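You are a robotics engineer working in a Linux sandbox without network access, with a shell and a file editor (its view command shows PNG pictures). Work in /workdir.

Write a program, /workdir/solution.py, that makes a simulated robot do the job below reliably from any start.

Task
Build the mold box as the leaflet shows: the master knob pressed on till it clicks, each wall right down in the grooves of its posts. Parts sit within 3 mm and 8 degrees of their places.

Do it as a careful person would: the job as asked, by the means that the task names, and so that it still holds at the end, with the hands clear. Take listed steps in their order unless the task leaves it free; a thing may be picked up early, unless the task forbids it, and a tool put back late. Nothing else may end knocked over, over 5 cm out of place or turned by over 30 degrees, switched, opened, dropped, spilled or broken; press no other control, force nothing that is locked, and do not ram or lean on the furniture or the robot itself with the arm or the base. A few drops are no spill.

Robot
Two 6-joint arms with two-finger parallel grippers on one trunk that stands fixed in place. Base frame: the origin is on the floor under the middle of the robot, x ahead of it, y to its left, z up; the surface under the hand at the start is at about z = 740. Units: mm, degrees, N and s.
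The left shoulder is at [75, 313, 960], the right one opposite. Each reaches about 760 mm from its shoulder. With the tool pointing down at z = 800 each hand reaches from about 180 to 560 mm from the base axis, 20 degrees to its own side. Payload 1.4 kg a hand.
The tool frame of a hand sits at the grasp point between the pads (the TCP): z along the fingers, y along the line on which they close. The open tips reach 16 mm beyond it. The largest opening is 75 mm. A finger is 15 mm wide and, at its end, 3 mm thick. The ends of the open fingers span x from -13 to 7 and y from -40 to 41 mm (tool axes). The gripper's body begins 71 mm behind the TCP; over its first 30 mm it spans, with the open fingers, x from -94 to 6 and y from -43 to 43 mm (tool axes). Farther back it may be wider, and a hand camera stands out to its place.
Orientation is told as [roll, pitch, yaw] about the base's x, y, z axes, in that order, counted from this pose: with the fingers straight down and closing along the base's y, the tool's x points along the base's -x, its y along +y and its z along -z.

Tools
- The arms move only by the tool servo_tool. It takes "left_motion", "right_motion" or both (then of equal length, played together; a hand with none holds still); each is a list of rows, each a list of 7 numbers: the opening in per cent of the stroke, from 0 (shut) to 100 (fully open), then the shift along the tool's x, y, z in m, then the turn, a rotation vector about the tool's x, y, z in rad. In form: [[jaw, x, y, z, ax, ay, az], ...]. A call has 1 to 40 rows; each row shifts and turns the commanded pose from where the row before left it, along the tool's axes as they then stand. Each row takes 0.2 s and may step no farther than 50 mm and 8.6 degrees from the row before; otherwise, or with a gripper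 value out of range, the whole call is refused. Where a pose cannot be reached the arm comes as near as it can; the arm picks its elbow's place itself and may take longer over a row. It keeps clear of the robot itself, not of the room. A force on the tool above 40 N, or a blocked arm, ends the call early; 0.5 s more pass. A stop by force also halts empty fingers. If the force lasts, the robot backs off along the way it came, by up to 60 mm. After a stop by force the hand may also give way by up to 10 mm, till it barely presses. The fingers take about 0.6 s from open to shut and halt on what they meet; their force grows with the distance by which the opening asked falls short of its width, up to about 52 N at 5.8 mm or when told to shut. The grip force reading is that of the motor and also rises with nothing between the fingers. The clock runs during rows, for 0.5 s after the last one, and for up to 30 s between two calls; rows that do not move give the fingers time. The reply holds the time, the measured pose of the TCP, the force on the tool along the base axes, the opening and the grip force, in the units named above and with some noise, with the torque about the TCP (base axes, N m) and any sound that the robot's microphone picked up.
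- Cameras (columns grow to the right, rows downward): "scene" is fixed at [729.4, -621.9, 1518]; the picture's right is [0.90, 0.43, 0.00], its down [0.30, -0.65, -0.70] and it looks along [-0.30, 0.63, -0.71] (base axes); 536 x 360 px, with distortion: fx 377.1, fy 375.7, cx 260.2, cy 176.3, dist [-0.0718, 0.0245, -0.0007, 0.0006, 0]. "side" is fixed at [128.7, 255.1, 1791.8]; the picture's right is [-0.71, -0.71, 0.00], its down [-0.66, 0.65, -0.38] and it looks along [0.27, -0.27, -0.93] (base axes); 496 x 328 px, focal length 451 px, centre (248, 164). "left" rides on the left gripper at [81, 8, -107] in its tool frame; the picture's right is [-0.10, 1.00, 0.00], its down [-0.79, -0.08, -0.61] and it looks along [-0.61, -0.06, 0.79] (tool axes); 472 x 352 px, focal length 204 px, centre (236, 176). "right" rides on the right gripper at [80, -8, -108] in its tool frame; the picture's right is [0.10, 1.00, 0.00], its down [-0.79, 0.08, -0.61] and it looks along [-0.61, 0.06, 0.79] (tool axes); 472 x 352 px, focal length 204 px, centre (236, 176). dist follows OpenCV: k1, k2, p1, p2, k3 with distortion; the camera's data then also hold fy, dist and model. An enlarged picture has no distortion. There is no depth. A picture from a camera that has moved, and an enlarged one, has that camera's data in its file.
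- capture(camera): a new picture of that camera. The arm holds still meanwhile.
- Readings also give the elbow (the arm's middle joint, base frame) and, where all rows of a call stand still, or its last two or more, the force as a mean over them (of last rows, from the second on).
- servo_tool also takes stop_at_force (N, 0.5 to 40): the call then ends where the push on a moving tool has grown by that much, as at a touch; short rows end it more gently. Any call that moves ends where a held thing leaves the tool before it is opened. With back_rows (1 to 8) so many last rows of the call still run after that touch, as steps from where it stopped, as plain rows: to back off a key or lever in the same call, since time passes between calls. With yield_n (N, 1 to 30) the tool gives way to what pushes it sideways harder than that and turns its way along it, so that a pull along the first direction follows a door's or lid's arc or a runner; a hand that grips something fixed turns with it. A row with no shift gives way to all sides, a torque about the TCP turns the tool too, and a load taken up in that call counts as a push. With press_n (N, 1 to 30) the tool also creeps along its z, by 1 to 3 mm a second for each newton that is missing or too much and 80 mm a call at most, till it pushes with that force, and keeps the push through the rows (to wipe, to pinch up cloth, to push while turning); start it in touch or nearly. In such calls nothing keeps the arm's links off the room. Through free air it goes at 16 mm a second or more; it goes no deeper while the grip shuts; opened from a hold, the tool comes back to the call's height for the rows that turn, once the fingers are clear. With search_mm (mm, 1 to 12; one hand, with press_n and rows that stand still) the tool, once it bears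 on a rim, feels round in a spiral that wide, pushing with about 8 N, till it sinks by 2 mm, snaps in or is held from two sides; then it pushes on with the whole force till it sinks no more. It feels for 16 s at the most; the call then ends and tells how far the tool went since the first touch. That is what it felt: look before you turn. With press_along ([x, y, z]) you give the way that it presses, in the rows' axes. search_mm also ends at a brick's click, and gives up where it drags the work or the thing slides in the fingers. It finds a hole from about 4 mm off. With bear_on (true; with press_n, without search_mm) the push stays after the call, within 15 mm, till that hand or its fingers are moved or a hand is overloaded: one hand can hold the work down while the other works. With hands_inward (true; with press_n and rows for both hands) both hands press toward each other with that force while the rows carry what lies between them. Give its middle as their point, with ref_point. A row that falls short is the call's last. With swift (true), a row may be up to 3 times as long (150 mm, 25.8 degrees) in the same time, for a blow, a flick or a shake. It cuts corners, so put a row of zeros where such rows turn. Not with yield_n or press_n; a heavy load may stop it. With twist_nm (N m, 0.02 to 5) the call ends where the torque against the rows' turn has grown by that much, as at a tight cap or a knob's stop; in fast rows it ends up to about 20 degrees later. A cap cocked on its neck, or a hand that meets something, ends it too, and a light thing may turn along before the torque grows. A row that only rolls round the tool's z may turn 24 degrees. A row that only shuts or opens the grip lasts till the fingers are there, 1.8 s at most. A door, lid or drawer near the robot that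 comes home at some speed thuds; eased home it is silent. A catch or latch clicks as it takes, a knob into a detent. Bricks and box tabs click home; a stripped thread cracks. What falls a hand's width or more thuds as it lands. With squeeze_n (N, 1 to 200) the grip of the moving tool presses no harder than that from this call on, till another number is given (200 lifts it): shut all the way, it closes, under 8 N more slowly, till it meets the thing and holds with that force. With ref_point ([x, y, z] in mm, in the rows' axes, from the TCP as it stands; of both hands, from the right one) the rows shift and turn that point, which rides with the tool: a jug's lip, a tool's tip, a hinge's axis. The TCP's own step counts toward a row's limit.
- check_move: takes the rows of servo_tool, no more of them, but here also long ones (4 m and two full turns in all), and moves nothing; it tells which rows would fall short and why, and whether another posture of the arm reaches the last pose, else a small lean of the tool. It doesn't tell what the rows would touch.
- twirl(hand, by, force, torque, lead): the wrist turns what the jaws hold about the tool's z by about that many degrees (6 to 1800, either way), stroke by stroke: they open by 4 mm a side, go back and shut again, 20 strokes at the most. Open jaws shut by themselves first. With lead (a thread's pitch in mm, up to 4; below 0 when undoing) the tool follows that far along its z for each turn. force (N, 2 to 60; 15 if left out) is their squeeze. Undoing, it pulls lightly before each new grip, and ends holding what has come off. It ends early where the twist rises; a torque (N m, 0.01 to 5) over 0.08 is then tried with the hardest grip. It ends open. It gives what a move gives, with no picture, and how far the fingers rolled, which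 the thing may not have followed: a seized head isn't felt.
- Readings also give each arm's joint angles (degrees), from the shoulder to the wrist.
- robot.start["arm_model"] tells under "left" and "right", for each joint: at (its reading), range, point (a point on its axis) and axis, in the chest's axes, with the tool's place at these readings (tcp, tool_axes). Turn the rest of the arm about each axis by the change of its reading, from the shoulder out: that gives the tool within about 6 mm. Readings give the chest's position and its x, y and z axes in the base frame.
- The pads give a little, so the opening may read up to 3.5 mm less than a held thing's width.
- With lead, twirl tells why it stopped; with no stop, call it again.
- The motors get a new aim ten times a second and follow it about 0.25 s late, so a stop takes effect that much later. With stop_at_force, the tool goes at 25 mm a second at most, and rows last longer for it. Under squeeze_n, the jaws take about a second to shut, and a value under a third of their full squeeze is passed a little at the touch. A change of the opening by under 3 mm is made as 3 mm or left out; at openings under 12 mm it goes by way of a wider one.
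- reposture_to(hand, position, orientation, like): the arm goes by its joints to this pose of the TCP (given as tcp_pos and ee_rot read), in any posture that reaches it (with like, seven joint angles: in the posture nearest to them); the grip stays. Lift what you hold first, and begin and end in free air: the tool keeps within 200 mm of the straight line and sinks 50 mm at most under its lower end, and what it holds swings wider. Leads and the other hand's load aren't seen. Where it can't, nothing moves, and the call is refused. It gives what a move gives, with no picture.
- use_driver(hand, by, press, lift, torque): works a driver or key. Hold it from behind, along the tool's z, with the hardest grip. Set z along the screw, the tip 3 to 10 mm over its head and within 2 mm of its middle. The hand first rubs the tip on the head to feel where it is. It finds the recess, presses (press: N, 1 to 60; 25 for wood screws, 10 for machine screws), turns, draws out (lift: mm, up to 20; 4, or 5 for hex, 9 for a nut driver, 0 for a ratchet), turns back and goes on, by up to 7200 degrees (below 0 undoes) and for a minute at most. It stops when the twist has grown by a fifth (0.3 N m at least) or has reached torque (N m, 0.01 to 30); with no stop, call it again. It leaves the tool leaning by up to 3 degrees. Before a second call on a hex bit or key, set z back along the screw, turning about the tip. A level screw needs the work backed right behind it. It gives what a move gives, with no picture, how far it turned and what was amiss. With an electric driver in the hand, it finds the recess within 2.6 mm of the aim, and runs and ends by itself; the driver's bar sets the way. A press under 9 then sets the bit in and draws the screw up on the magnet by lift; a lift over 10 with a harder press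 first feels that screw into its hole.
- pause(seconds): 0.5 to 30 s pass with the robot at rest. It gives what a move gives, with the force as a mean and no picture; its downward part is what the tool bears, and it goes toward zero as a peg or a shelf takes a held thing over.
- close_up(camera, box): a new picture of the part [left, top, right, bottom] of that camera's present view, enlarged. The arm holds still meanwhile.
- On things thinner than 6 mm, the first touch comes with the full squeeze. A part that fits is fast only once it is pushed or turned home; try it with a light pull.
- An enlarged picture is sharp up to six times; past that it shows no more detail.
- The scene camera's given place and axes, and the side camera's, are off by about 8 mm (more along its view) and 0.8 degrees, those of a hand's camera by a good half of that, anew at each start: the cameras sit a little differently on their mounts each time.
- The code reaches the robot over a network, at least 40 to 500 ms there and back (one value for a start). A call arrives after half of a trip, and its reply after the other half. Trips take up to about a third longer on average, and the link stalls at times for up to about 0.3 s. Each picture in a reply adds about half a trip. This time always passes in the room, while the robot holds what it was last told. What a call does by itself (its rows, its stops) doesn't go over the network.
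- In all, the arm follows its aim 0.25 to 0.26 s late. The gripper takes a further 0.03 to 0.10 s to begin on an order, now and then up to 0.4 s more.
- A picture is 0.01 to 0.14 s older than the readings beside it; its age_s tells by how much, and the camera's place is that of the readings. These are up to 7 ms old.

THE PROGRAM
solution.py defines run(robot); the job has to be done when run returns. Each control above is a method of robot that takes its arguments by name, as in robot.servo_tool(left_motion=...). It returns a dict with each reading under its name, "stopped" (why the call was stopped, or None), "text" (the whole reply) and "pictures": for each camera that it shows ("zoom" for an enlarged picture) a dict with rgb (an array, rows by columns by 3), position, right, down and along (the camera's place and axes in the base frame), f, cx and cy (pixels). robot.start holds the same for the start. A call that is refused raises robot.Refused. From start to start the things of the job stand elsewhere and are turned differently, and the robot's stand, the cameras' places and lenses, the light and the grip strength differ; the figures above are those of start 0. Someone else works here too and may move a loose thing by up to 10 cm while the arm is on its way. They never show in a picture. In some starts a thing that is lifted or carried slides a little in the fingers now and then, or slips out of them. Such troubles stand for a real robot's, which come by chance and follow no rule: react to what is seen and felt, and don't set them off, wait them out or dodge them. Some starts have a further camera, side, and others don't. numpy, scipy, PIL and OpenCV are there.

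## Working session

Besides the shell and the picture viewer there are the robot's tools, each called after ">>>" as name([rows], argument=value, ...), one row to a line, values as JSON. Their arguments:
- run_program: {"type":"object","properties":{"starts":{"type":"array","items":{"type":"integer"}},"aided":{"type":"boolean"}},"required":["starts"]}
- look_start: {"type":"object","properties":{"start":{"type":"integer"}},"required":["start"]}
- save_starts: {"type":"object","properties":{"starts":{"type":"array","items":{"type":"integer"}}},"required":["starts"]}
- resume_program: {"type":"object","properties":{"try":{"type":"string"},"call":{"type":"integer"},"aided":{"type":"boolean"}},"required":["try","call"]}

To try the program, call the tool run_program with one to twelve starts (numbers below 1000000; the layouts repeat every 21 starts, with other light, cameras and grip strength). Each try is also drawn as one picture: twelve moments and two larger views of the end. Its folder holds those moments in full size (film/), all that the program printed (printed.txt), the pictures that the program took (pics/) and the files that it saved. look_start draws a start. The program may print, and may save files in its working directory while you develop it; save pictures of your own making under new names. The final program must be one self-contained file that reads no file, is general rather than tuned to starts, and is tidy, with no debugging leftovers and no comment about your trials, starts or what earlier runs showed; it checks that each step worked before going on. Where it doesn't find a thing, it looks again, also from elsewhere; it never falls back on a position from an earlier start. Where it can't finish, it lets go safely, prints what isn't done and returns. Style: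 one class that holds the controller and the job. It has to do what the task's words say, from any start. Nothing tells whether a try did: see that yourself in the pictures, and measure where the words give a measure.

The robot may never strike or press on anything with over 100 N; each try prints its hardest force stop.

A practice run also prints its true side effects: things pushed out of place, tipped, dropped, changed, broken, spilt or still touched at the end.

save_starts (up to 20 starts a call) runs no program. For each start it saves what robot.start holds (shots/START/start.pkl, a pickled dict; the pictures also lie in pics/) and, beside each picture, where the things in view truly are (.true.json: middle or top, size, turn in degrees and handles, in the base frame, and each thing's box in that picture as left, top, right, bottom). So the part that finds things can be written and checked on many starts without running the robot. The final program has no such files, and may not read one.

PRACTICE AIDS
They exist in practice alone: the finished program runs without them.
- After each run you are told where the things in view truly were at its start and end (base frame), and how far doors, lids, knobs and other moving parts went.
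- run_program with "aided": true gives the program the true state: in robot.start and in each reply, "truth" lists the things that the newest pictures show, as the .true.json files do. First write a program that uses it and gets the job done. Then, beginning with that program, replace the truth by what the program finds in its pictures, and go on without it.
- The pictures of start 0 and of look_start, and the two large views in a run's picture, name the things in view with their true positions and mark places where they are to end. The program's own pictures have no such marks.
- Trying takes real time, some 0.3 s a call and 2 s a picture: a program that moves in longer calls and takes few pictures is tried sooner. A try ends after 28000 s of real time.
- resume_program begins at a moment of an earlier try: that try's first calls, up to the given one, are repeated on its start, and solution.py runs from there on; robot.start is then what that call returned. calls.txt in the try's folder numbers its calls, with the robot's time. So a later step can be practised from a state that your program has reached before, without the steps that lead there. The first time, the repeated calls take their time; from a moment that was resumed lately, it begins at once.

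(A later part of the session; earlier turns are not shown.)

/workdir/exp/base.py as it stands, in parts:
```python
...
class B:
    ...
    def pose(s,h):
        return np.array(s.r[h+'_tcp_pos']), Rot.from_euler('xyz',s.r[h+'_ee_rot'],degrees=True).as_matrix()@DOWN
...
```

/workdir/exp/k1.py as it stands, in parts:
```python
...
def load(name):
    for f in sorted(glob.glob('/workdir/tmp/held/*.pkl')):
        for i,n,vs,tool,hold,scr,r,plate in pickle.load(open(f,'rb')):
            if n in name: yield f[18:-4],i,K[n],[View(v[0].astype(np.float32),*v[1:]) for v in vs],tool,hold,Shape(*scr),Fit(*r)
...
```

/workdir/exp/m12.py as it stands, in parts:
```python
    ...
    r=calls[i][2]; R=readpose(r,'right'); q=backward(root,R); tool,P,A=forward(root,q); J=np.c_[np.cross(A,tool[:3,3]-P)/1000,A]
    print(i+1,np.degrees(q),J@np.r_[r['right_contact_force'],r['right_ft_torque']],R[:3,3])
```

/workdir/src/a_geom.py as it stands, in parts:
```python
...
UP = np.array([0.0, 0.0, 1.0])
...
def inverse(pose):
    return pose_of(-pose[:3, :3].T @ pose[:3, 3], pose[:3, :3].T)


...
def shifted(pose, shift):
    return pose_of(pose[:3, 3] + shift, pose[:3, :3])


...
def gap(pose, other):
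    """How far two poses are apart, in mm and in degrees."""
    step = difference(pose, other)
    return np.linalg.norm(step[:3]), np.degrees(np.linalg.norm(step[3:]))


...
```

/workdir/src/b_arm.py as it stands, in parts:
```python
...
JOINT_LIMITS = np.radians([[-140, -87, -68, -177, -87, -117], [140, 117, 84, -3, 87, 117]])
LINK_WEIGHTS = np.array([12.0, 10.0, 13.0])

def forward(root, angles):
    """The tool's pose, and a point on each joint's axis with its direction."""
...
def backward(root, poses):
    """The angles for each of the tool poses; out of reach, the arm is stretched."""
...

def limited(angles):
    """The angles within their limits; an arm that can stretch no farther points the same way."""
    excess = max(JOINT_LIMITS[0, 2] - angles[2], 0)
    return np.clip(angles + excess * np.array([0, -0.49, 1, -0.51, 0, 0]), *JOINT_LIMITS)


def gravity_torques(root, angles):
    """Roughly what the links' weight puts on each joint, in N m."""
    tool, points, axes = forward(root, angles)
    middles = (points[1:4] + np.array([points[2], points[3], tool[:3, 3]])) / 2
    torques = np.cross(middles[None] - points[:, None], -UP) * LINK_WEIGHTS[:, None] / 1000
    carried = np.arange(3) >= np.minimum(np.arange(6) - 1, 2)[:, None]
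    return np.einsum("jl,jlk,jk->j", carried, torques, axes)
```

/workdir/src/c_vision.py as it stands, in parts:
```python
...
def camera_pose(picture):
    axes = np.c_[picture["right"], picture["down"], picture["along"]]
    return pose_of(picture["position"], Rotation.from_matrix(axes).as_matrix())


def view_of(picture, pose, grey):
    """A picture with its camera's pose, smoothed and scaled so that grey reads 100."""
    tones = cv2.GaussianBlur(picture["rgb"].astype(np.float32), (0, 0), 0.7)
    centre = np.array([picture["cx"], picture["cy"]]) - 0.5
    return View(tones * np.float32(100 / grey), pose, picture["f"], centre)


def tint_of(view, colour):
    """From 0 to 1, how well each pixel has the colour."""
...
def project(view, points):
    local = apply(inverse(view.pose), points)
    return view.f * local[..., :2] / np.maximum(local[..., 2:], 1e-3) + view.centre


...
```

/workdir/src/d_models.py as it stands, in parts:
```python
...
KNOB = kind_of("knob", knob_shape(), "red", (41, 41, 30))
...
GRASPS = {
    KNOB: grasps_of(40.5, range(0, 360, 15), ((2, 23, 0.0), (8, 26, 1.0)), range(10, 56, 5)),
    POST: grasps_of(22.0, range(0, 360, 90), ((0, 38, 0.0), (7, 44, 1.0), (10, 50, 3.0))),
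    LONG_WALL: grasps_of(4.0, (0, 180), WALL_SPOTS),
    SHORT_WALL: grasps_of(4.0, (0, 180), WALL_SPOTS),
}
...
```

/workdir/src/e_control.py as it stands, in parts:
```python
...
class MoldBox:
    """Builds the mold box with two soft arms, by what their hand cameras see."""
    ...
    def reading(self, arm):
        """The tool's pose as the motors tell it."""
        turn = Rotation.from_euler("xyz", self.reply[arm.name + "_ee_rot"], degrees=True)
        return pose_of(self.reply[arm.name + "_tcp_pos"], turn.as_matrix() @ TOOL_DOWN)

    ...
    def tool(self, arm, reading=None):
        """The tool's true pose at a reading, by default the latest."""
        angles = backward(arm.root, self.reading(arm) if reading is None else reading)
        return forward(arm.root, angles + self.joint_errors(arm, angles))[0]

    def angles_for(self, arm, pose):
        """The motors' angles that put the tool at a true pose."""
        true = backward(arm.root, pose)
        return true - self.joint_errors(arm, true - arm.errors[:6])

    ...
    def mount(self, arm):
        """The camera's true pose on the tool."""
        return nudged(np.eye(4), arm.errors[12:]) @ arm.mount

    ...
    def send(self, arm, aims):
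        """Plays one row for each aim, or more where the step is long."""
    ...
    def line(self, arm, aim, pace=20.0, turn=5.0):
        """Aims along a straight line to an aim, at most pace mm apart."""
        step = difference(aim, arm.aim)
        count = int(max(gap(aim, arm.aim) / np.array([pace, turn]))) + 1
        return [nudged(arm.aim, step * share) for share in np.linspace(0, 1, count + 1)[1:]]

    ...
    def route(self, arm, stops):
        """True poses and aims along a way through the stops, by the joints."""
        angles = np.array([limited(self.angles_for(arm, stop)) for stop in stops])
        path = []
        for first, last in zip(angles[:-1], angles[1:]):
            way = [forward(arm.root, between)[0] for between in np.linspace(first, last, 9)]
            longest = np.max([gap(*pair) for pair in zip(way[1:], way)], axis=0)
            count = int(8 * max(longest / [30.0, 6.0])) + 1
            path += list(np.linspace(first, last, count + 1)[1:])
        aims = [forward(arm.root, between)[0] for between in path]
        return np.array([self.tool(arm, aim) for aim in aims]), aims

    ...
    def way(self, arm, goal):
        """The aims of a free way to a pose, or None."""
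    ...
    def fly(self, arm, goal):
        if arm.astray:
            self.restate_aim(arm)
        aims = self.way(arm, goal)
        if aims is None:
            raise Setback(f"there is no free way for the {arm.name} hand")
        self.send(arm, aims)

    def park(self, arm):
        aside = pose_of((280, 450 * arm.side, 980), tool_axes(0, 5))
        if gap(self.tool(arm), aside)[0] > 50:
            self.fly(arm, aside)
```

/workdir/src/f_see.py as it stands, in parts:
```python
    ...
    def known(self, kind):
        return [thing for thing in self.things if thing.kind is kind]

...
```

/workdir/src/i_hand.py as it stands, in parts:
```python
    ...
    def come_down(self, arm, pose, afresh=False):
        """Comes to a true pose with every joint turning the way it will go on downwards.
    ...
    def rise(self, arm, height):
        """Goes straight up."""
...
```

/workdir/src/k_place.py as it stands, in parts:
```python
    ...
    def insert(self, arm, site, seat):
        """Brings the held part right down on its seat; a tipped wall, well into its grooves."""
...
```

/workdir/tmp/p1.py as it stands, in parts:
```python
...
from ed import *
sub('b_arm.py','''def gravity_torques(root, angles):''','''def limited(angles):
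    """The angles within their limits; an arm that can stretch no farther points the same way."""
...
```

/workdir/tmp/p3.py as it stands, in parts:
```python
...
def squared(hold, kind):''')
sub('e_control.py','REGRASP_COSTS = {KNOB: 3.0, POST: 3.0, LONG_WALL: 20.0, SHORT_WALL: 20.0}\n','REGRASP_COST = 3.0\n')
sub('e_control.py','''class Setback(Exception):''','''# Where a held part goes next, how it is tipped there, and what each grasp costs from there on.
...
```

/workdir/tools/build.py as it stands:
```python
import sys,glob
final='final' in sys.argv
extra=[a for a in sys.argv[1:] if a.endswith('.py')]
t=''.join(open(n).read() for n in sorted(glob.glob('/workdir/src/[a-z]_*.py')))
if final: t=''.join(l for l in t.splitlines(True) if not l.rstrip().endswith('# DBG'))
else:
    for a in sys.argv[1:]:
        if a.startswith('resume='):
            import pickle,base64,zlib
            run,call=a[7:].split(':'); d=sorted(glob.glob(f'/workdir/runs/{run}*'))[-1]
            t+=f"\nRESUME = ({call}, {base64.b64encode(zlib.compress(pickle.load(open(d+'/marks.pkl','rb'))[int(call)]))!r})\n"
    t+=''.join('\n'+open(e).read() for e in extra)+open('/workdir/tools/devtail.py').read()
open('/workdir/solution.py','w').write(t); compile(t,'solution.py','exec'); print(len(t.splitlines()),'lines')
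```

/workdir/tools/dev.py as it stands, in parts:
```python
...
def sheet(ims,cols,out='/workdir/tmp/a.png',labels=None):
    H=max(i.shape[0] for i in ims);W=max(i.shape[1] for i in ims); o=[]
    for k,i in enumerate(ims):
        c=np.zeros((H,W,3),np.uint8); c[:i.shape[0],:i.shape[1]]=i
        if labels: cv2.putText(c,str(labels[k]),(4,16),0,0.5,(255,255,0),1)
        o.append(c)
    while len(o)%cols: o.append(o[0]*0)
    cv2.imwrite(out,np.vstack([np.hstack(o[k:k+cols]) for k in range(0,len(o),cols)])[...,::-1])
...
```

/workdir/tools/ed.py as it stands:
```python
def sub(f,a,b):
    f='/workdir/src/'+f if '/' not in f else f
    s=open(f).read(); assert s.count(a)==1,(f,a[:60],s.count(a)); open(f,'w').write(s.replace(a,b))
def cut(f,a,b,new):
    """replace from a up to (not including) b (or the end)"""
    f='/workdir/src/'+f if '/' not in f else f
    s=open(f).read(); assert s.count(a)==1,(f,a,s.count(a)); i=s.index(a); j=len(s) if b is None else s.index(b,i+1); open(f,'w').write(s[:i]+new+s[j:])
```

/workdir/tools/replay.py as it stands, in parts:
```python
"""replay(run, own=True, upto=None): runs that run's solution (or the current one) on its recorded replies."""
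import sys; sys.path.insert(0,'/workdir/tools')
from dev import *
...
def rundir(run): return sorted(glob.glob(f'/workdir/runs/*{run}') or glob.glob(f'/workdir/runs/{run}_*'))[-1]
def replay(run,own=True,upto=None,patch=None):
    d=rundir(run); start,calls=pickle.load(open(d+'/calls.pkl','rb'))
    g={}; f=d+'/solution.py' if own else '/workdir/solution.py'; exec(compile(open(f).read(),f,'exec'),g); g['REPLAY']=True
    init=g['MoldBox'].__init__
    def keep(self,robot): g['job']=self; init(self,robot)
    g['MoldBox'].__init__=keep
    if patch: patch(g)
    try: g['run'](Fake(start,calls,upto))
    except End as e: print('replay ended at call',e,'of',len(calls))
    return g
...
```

```bash
cd /workdir && cat > exp/x6.py <<'E'
def _build(self):
    arm = self.arms[0]; self.park(self.arms[1])
    knob = self.known(KNOB)[0]; pose = shifted(knob.pose, [11, 3, 0]); arm.jaw = 58
    def watch(tag, n=6):
        out = []
        for i in range(n):
            p = self.robot.capture(camera="right")["pictures"]["right"]
            R = camera_pose(p) @ inverse(arm.frame.pose)
            v = view_of(p, self.tool(arm, R) @ self.mount(arm), arm.grey)
            t = tint_of(v, "red"); t[:, 300:] = 0; t[200:] = 0; rows, cols = np.nonzero(t > 0.5)
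            out.append(f"{R[2, 3]:.0f}/{rows.mean() - project(v, pose[:3, 3] + UP * 17)[1]:.0f}")
        print(tag, "aim", round(arm.aim[2, 3]), "read", round(self.reading(arm)[2, 3]), np.degrees(backward(arm.root, arm.aim)[1:4]).round(), " ".join(out))
    for g in (17, 18):
        goal = shifted(pose @ GRASPS[KNOB].poses[g], UP * 50)
        self.fly(arm, goal); watch("fly")
        self.reply = self.robot.pause(seconds=3); watch("paused", 2)
        self.rise(arm, 50); watch("rose", 3)
        self.fly(arm, goal); watch("fly2")
        self.rise(arm, 50)
        a0, a1 = backward(arm.root, arm.aim), limited(self.angles_for(arm, goal))
        self.send(arm, [forward(arm.root, a0 + (a1 - a0) * (1 - np.cos(s)) / 2)[0] for s in np.linspace(0, np.pi, 16)[1:]]); watch("eased")
        self.park(arm)
MoldBox.build = _build
E
grep checkpoint runs/028_start58/log.txt | head -5; python3 tools/build.py exp/x6.py resume=028_start58:24 >/dev/null; python3 - <<'E'
import pickle; print(sorted(pickle.load(open('/workdir/runs/028_start58/marks.pkl','rb'))))
E
sed -n '45,52p' runs/028_start58/calls.txt | cut -c1-100
```

```text
0 [0] checkpoint 0
0 [10] checkpoint 10
0 [24] checkpoint 24
0 [50] checkpoint 50
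0 [53] checkpoint 53
[0, 10, 24, 50, 53, 62, 71, 75]
45 72.3 s close_up
46 76.8 s servo_tool
47 83.3 s servo_tool
48 83.4 s capture
49 83.8 s close_up
50 86.0 s servo_tool
51 89.2 s servo_tool
52 89.3 s capture
```

```bash
cd /workdir && sed -i 's/pose = shifted(knob.pose, \[11, 3, 0\])/pose = knob.pose; self.park(arm)/' exp/x6.py && python3 tools/build.py exp/x6.py resume=028_start58:50
```

```text
1967 lines
```

>>> resume_program(try="028_start58", call=50)

```text
start 58: the program ran to its end; ended at 92 s after 1 calls; force stops 0; side effects: none; picture: runs/029_start58/film.png
truly, at the start (base frame, mm): corner post middle [392.0, 96.0, 765.0], turned 3.0 degrees; corner post middle [541.0, -134.0, 765.0], turned 33.0 degrees; corner post middle [423.0, -257.0, 765.0], turned 14.0 degrees; corner post middle [419.0, -334.0, 765.0], turned -139.0 degrees; long mold wall middle [389.0, 317.0, 769.0], turned -57.0 degrees; short mold wall middle [426.0, 341.0, 769.0], turned -57.0 degrees; long mold wall middle [463.0, 365.0, 769.0], turned -57.0 degrees; short mold wall middle [499.0, 389.0, 769.0], turned -57.0 degrees; master knob middle [657.0, -34.0, 755.0], turned 164.0 degrees; wall holder middle [444.0, 353.0, 748.0], turned -57.0 degrees
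truly, at the end (base frame, mm): corner post middle [392.0, 96.0, 765.0], turned 3.0 degrees; corner post middle [541.0, -134.0, 765.0], turned 33.0 degrees; corner post middle [423.0, -257.0, 765.0], turned 14.0 degrees; corner post middle [419.0, -334.0, 765.0], turned -139.0 degrees; long mold wall middle [389.0, 317.0, 769.0], turned -57.0 degrees; short mold wall middle [426.0, 341.0, 769.0], turned -57.0 degrees; long mold wall middle [463.0, 365.0, 769.0], turned -57.0 degrees; short mold wall middle [499.0, 389.0, 769.0], turned -57.0 degrees; master knob middle [657.0, -34.0, 755.0], turned 164.0 degrees; wall holder middle [444.0, 353.0, 748.0], turned -57.0 degrees
EXC  "solution.py", line 961, in fly
    raise Setback(f"there is no free way for the {arm.name} hand")
<run_path>.Setback: there is no free way for the right hand
```

```bash
cd /workdir && sed -i 's/pose = knob.pose; self.park(arm)/pose = knob.pose; self.park(arm)/; s/goal = shifted(pose @ GRASPS\[KNOB\].poses\[g\], UP \* 50)/goal = shifted(pose @ GRASPS[KNOB].poses[g], UP * 50 - (g == 17) * np.array([11, 3, 0]))/' exp/x6.py && python3 tools/build.py exp/x6.py resume=028_start58:50
```

```text
1967 lines
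```

>>> resume_program(try="028_start58", call=50)

```text
start 58: the program ran to its end; ended at 157 s after 61 calls; force stops 0; side effects: none; picture: runs/030_start58/film.png
truly, at the start (base frame, mm): corner post middle [392.0, 96.0, 765.0], turned 3.0 degrees; corner post middle [541.0, -134.0, 765.0], turned 33.0 degrees; corner post middle [423.0, -257.0, 765.0], turned 14.0 degrees; corner post middle [419.0, -334.0, 765.0], turned -139.0 degrees; long mold wall middle [389.0, 317.0, 769.0], turned -57.0 degrees; short mold wall middle [426.0, 341.0, 769.0], turned -57.0 degrees; long mold wall middle [463.0, 365.0, 769.0], turned -57.0 degrees; short mold wall middle [499.0, 389.0, 769.0], turned -57.0 degrees; master knob middle [657.0, -34.0, 755.0], turned 164.0 degrees; wall holder middle [444.0, 353.0, 748.0], turned -57.0 degrees
truly, at the end (base frame, mm): corner post middle [392.0, 96.0, 765.0], turned 3.0 degrees; corner post middle [541.0, -134.0, 765.0], turned 33.0 degrees; corner post middle [423.0, -257.0, 765.0], turned 14.0 degrees; corner post middle [419.0, -334.0, 765.0], turned -139.0 degrees; long mold wall middle [389.0, 317.0, 769.0], turned -57.0 degrees; short mold wall middle [426.0, 341.0, 769.0], turned -57.0 degrees; long mold wall middle [463.0, 365.0, 769.0], turned -57.0 degrees; short mold wall middle [499.0, 389.0, 769.0], turned -57.0 degrees; master knob middle [657.0, -34.0, 755.0], turned 164.0 degrees; wall holder middle [444.0, 353.0, 748.0], turned -57.0 degrees
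fly aim 808 read 802 [ 76. -61. -55.] 803/-106 802/-94 802/-78 802/-56 802/-38 802/-20
paused aim 808 read 799 [ 76. -61. -55.] 799/-2 800/-2
rose aim 845 read 837 [ 75. -68. -45.] 838/6 839/6 839/6
fly2 aim 808 read 821 [ 76. -61. -55.] 819/47 814/34 814/18 814/1 817/-4 817/-4
eased aim 808 read 801 [ 76. -61. -55.] 805/-7 805/-6 805/-6 805/-6 805/-6 805/-6
fly aim 807 read 808 [ 73. -52. -65.] 808/-14 808/-14 808/-14 808/-14 808/-14 808/-14
paused aim 807 read 808 [ 73. -52. -65.] 809/-14 809/-14
rose aim 866 read 848 [ 71. -61. -55.] 854/-23 854/-14 851/-7
fly2 aim 807 read 811 [ 73. -52. -66.] 809/14 810/-5 813/-16 813/-16 813/-16 813/-16
eased aim 807 read 812 [ 73. -52. -65.] 812/-16 813/-16 813/-16 813/-16 813/-16 813/-16
```

```bash
cd /workdir && python3 - <<'E'
import sys; sys.path.insert(0,'/workdir/tools')
from replay import *
start,calls=pickle.load(open(rundir('030_start58')+'/calls.pkl','rb'))
ims=[];lab=[]
for i,(n,kw,r) in enumerate(calls[:22]):
    if n=='capture':
        p=r['pictures']['right']; 
        if i in (2,4,6,9,15,17): ims.append(p['rgb']); lab.append(f"{i} {p['age_s']}")
        if i in(2,3,15): print(i,r['text'][:200].replace('\n',' | '))
    else: print(i,n,len(list(kw.values())[0]) if n=='servo_tool' else '',r['time'],r['right_joint angles'],r['right_contact_force'])
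sheet(ims,3,labels=lab)
E
sed -n 1,22p runs/030_start58/calls.txt | tail -22 | tr '\n' ';'; tail -62 runs/030_start58/calls.txt | head -22 | tr '\n' ';'
```

```text
0 servo_tool 28 92.3 [-32.4, 4.8, 0.0, 102.2, 76.6, 88.7, -29.2] [-2.8, 2.6, -3.8]
1 servo_tool 29 98.8 [25.7, 79.8, 0.0, 21.9, 39.9, 100.6, 11.3] [8.9, 3.9, -1.4]
2 taken
3 taken
8 pause  104.1 [25.7, 79.7, 0.0, 22.5, 39.5, 100.6, 11.3] [6.9, 2.8, -1.8]
11 servo_tool 6 106.5 [25.6, 75.9, 0.0, 21.1, 45.8, 100.7, 11.3] [-5.0, -2.4, 0.1]
15 servo_tool 5 109.0 [25.7, 75.3, 0.0, 28.1, 35.1, 100.7, 11.4] [-14.2, -6.1, 0.5]
1 1.9 s servo_tool;2 4.4 s servo_tool;3 4.5 s capture;4 4.8 s close_up;5 5.2 s capture;6 6.6 s close_up;7 9.8 s servo_tool;8 10.0 s close_up;9 12.1 s servo_tool;10 12.3 s close_up;11 18.8 s servo_tool;12 22.9 s servo_tool;13 23.1 s capture;14 23.4 s close_up;15 23.8 s capture;16 25.2 s close_up;17 27.5 s servo_tool;18 27.7 s close_up;19 30.8 s servo_tool;20 31.0 s close_up;21 34.3 s servo_tool;22 34.5 s close_up;50 86.0 s servo_tool;51 92.3 s servo_tool;52 98.8 s servo_tool;53 99.0 s capture;54 99.3 s capture;55 99.5 s capture;56 99.8 s capture;57 100.1 s capture;58 100.3 s capture;59 104.1 s pause;60 104.3 s capture;61 104.5 s capture;62 106.5 s servo_tool;63 106.7 s capture;64 107.0 s capture;65 107.2 s capture;66 109.0 s servo_tool;67 109.2 s capture;68 109.5 s capture;69 109.8 s capture;70 110.0 s capture;71 110.3 s capture;
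```

View /workdir/tmp/a.png

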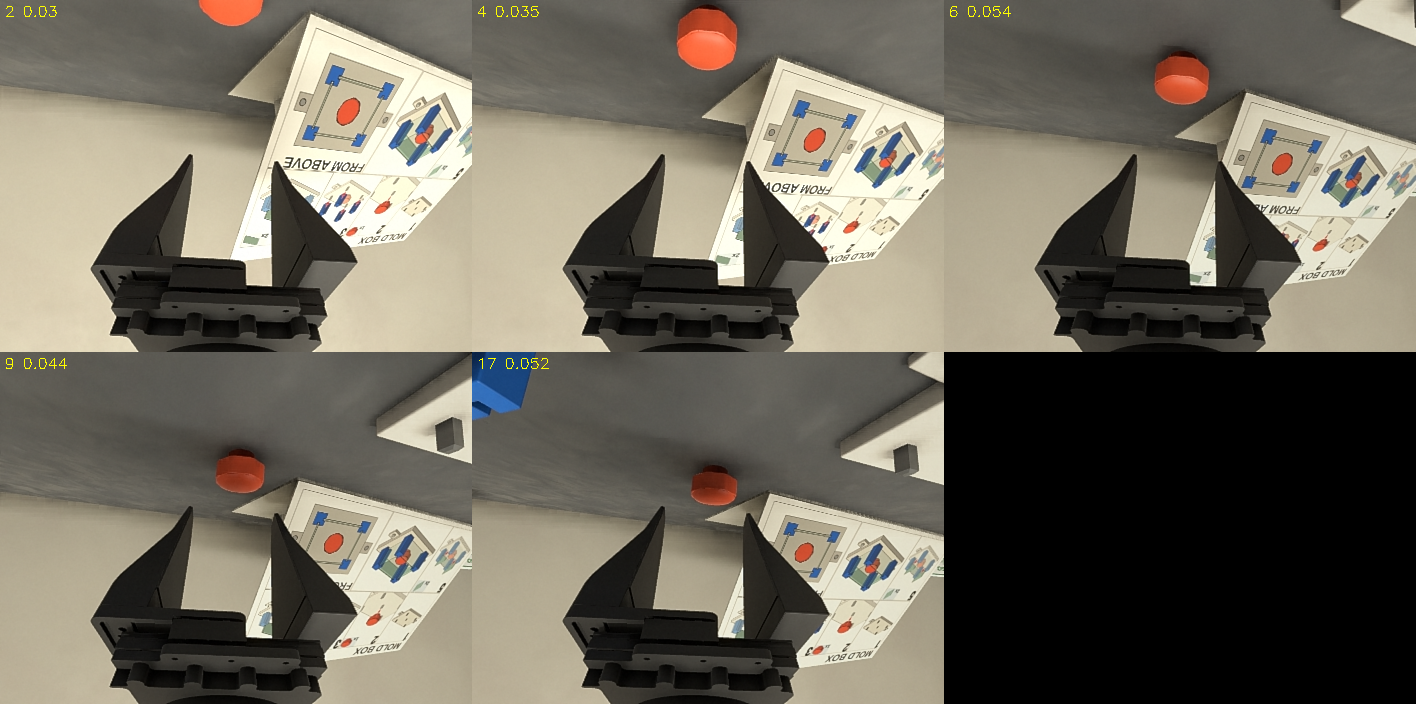

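```bash
cd /workdir && cat > tmp/p4.py <<'E'
import sys; sys.path.insert(0,'/workdir/tools')
from ed import *
cut('b_arm.py','def limited(angles):','def gravity_torques','''def limited(angles, stretch=JOINT_LIMITS[0, 2]):
    """The angles within their limits; an arm that may stretch no farther points the same way."""
    excess = max(stretch - angles[2], 0)
    return np.clip(angles + excess * np.array([0, -0.49, 1, -0.51, 0, 0]), *JOINT_LIMITS)


def elbow_rows(first, last):
    """How many rows a move between two sets of angles needs: a stretched arm must go gently."""
    bends = np.degrees(np.maximum([first[2], last[2]], JOINT_LIMITS[0, 2]) - STRAIGHT_ELBOW)
    return 18.0 ** 2 * abs(1 / bends[0] - 1 / bends[1])


''')
sub('b_arm.py','LINK_WEIGHTS = ','STRAIGHT_ELBOW, EASY_STRETCH = np.radians([-76.2, -50.0])\nLINK_WEIGHTS = ')
sub('e_control.py','''        count = int(max(gap(aim, arm.aim) / np.array([pace, turn]))) + 1
''','''        gentle = elbow_rows(*backward(arm.root, np.array([arm.aim, aim])))
        count = int(max(gentle, *(gap(aim, arm.aim) / np.array([pace, turn])))) + 1
''')
sub('e_control.py','''        angles = np.array([limited(self.angles_for(arm, stop)) for stop in stops])
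''','''        angles = np.array([limited(self.angles_for(arm, stop), EASY_STRETCH) for stop in stops])
''')
E
python3 tmp/p4.py && cat > exp/x6.py <<'E'
def _build(self):
    arm = self.arms[0]; self.park(self.arms[1])
    knob = self.known(KNOB)[0]; pose = knob.pose; self.park(arm); arm.jaw = 58
    def watch(tag, n=3):
        out = []
        for i in range(n):
            p = self.robot.capture(camera="right")["pictures"]["right"]
            R = camera_pose(p) @ inverse(arm.frame.pose)
            v = view_of(p, self.tool(arm, R) @ self.mount(arm), arm.grey)
            t = tint_of(v, "red"); t[:, 300:] = 0; t[200:] = 0; rows, cols = np.nonzero(t > 0.5)
            out.append(f"{rows.mean() - project(v, pose[:3, 3] + UP * 17)[1]:.0f}")
        print(tag, round(arm.aim[2, 3]), round(self.reading(arm)[2, 3]), np.degrees(backward(arm.root, arm.aim)[2]).round(), np.degrees(backward(arm.root, self.reading(arm))[2]).round(), "|", " ".join(out))
    for g, back in ((17, 11), (18, 0), (17, 5)):
        goal = shifted(pose @ GRASPS[KNOB].poses[g], UP * 50 - back * np.array([1, 0.3, 0]))
        arm.jaw = 58
        aims = self.route(arm, [self.tool(arm, arm.aim), shifted(goal, UP * 40), goal])[1]
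        self.send(arm, aims); watch("fly")
        for k in range(2):
            try: self.come_down(arm, goal, afresh=k == 0)
            except Setback as e: print(e)
            watch("come")
        self.rise(arm, 50); watch("rose")
        try: self.come_down(arm, goal, afresh=True)
        except Setback as e: print(e)
        watch("come")
        self.rise(arm, 30); watch("rose")
        self.park(arm)
MoldBox.build = _build
E
python3 tools/build.py exp/x6.py resume=028_start58:50
```

```text
1980 lines
```

>>> resume_program(try="028_start58", call=50)

```text
start 58: the program ran to its end; ended at 230 s after 80 calls; force stops 0; side effects: none; picture: runs/031_start58/film.png
truly, at the start (base frame, mm): corner post middle [392.0, 96.0, 765.0], turned 3.0 degrees; corner post middle [541.0, -134.0, 765.0], turned 33.0 degrees; corner post middle [423.0, -257.0, 765.0], turned 14.0 degrees; corner post middle [419.0, -334.0, 765.0], turned -139.0 degrees; long mold wall middle [389.0, 317.0, 769.0], turned -57.0 degrees; short mold wall middle [426.0, 341.0, 769.0], turned -57.0 degrees; long mold wall middle [463.0, 365.0, 769.0], turned -57.0 degrees; short mold wall middle [499.0, 389.0, 769.0], turned -57.0 degrees; master knob middle [657.0, -34.0, 755.0], turned 164.0 degrees; wall holder middle [444.0, 353.0, 748.0], turned -57.0 degrees
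truly, at the end (base frame, mm): corner post middle [392.0, 96.0, 765.0], turned 3.0 degrees; corner post middle [541.0, -134.0, 765.0], turned 33.0 degrees; corner post middle [423.0, -257.0, 765.0], turned 14.0 degrees; corner post middle [419.0, -334.0, 765.0], turned -139.0 degrees; long mold wall middle [389.0, 317.0, 769.0], turned -57.0 degrees; short mold wall middle [426.0, 341.0, 769.0], turned -57.0 degrees; long mold wall middle [463.0, 365.0, 769.0], turned -57.0 degrees; short mold wall middle [499.0, 389.0, 769.0], turned -57.0 degrees; master knob middle [657.0, -34.0, 755.0], turned 164.0 degrees; wall holder middle [444.0, 353.0, 748.0], turned -57.0 degrees
fly 807 811 -50.0 -50.0 | -13 -13 -13
come 806 806 -60.0 -61.0 | -8 -8 -8
come 807 812 -60.0 -59.0 | -2 -9 -9
rose 869 869 -68.0 -69.0 | 8 8 8
come 806 812 -60.0 -60.0 | -4 -7 -8
rose 838 841 -68.0 -66.0 | 5 4 4
fly 807 812 -50.0 -50.0 | -16 -16 -16
come 801 806 -52.0 -51.0 | -16 -16 -16
come 802 806 -52.0 -52.0 | -15 -15 -15
rose 863 855 -62.0 -63.0 | -7 -6 -6
come 801 810 -52.0 -52.0 | -16 -16 -16
rose 848 844 -57.0 -57.0 | -13 -13 -12
fly 807 813 -50.0 -51.0 | -12 -12 -12
come 804 803 -68.0 -70.0 | 0 0 0
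come 808 808 -68.0 -68.0 | 1 1 1
rose 854 846 -68.0 -70.0 | 7 6 6
come 804 809 -68.0 -66.0 | 24 11 -1
rose 836 834 -68.0 -68.0 | 3 3 3
```

```bash
cd /workdir && ls && wc -l src/*.py && python3 tools/build.py && wc -l solution.py
```

```text
exp
pics
runs
shots
solution.py
src
start0
tmp
tools
  179 src/a_geom.py
   72 src/b_arm.py
  254 src/c_vision.py
  213 src/d_models.py
  257 src/e_control.py
  146 src/f_see.py
  137 src/g_map.py
  111 src/h_plan.py
   51 src/i_hand.py
   92 src/j_pick.py
  277 src/k_place.py
   87 src/z_run.py
 1876 total
1949 lines
1949 solution.py
```

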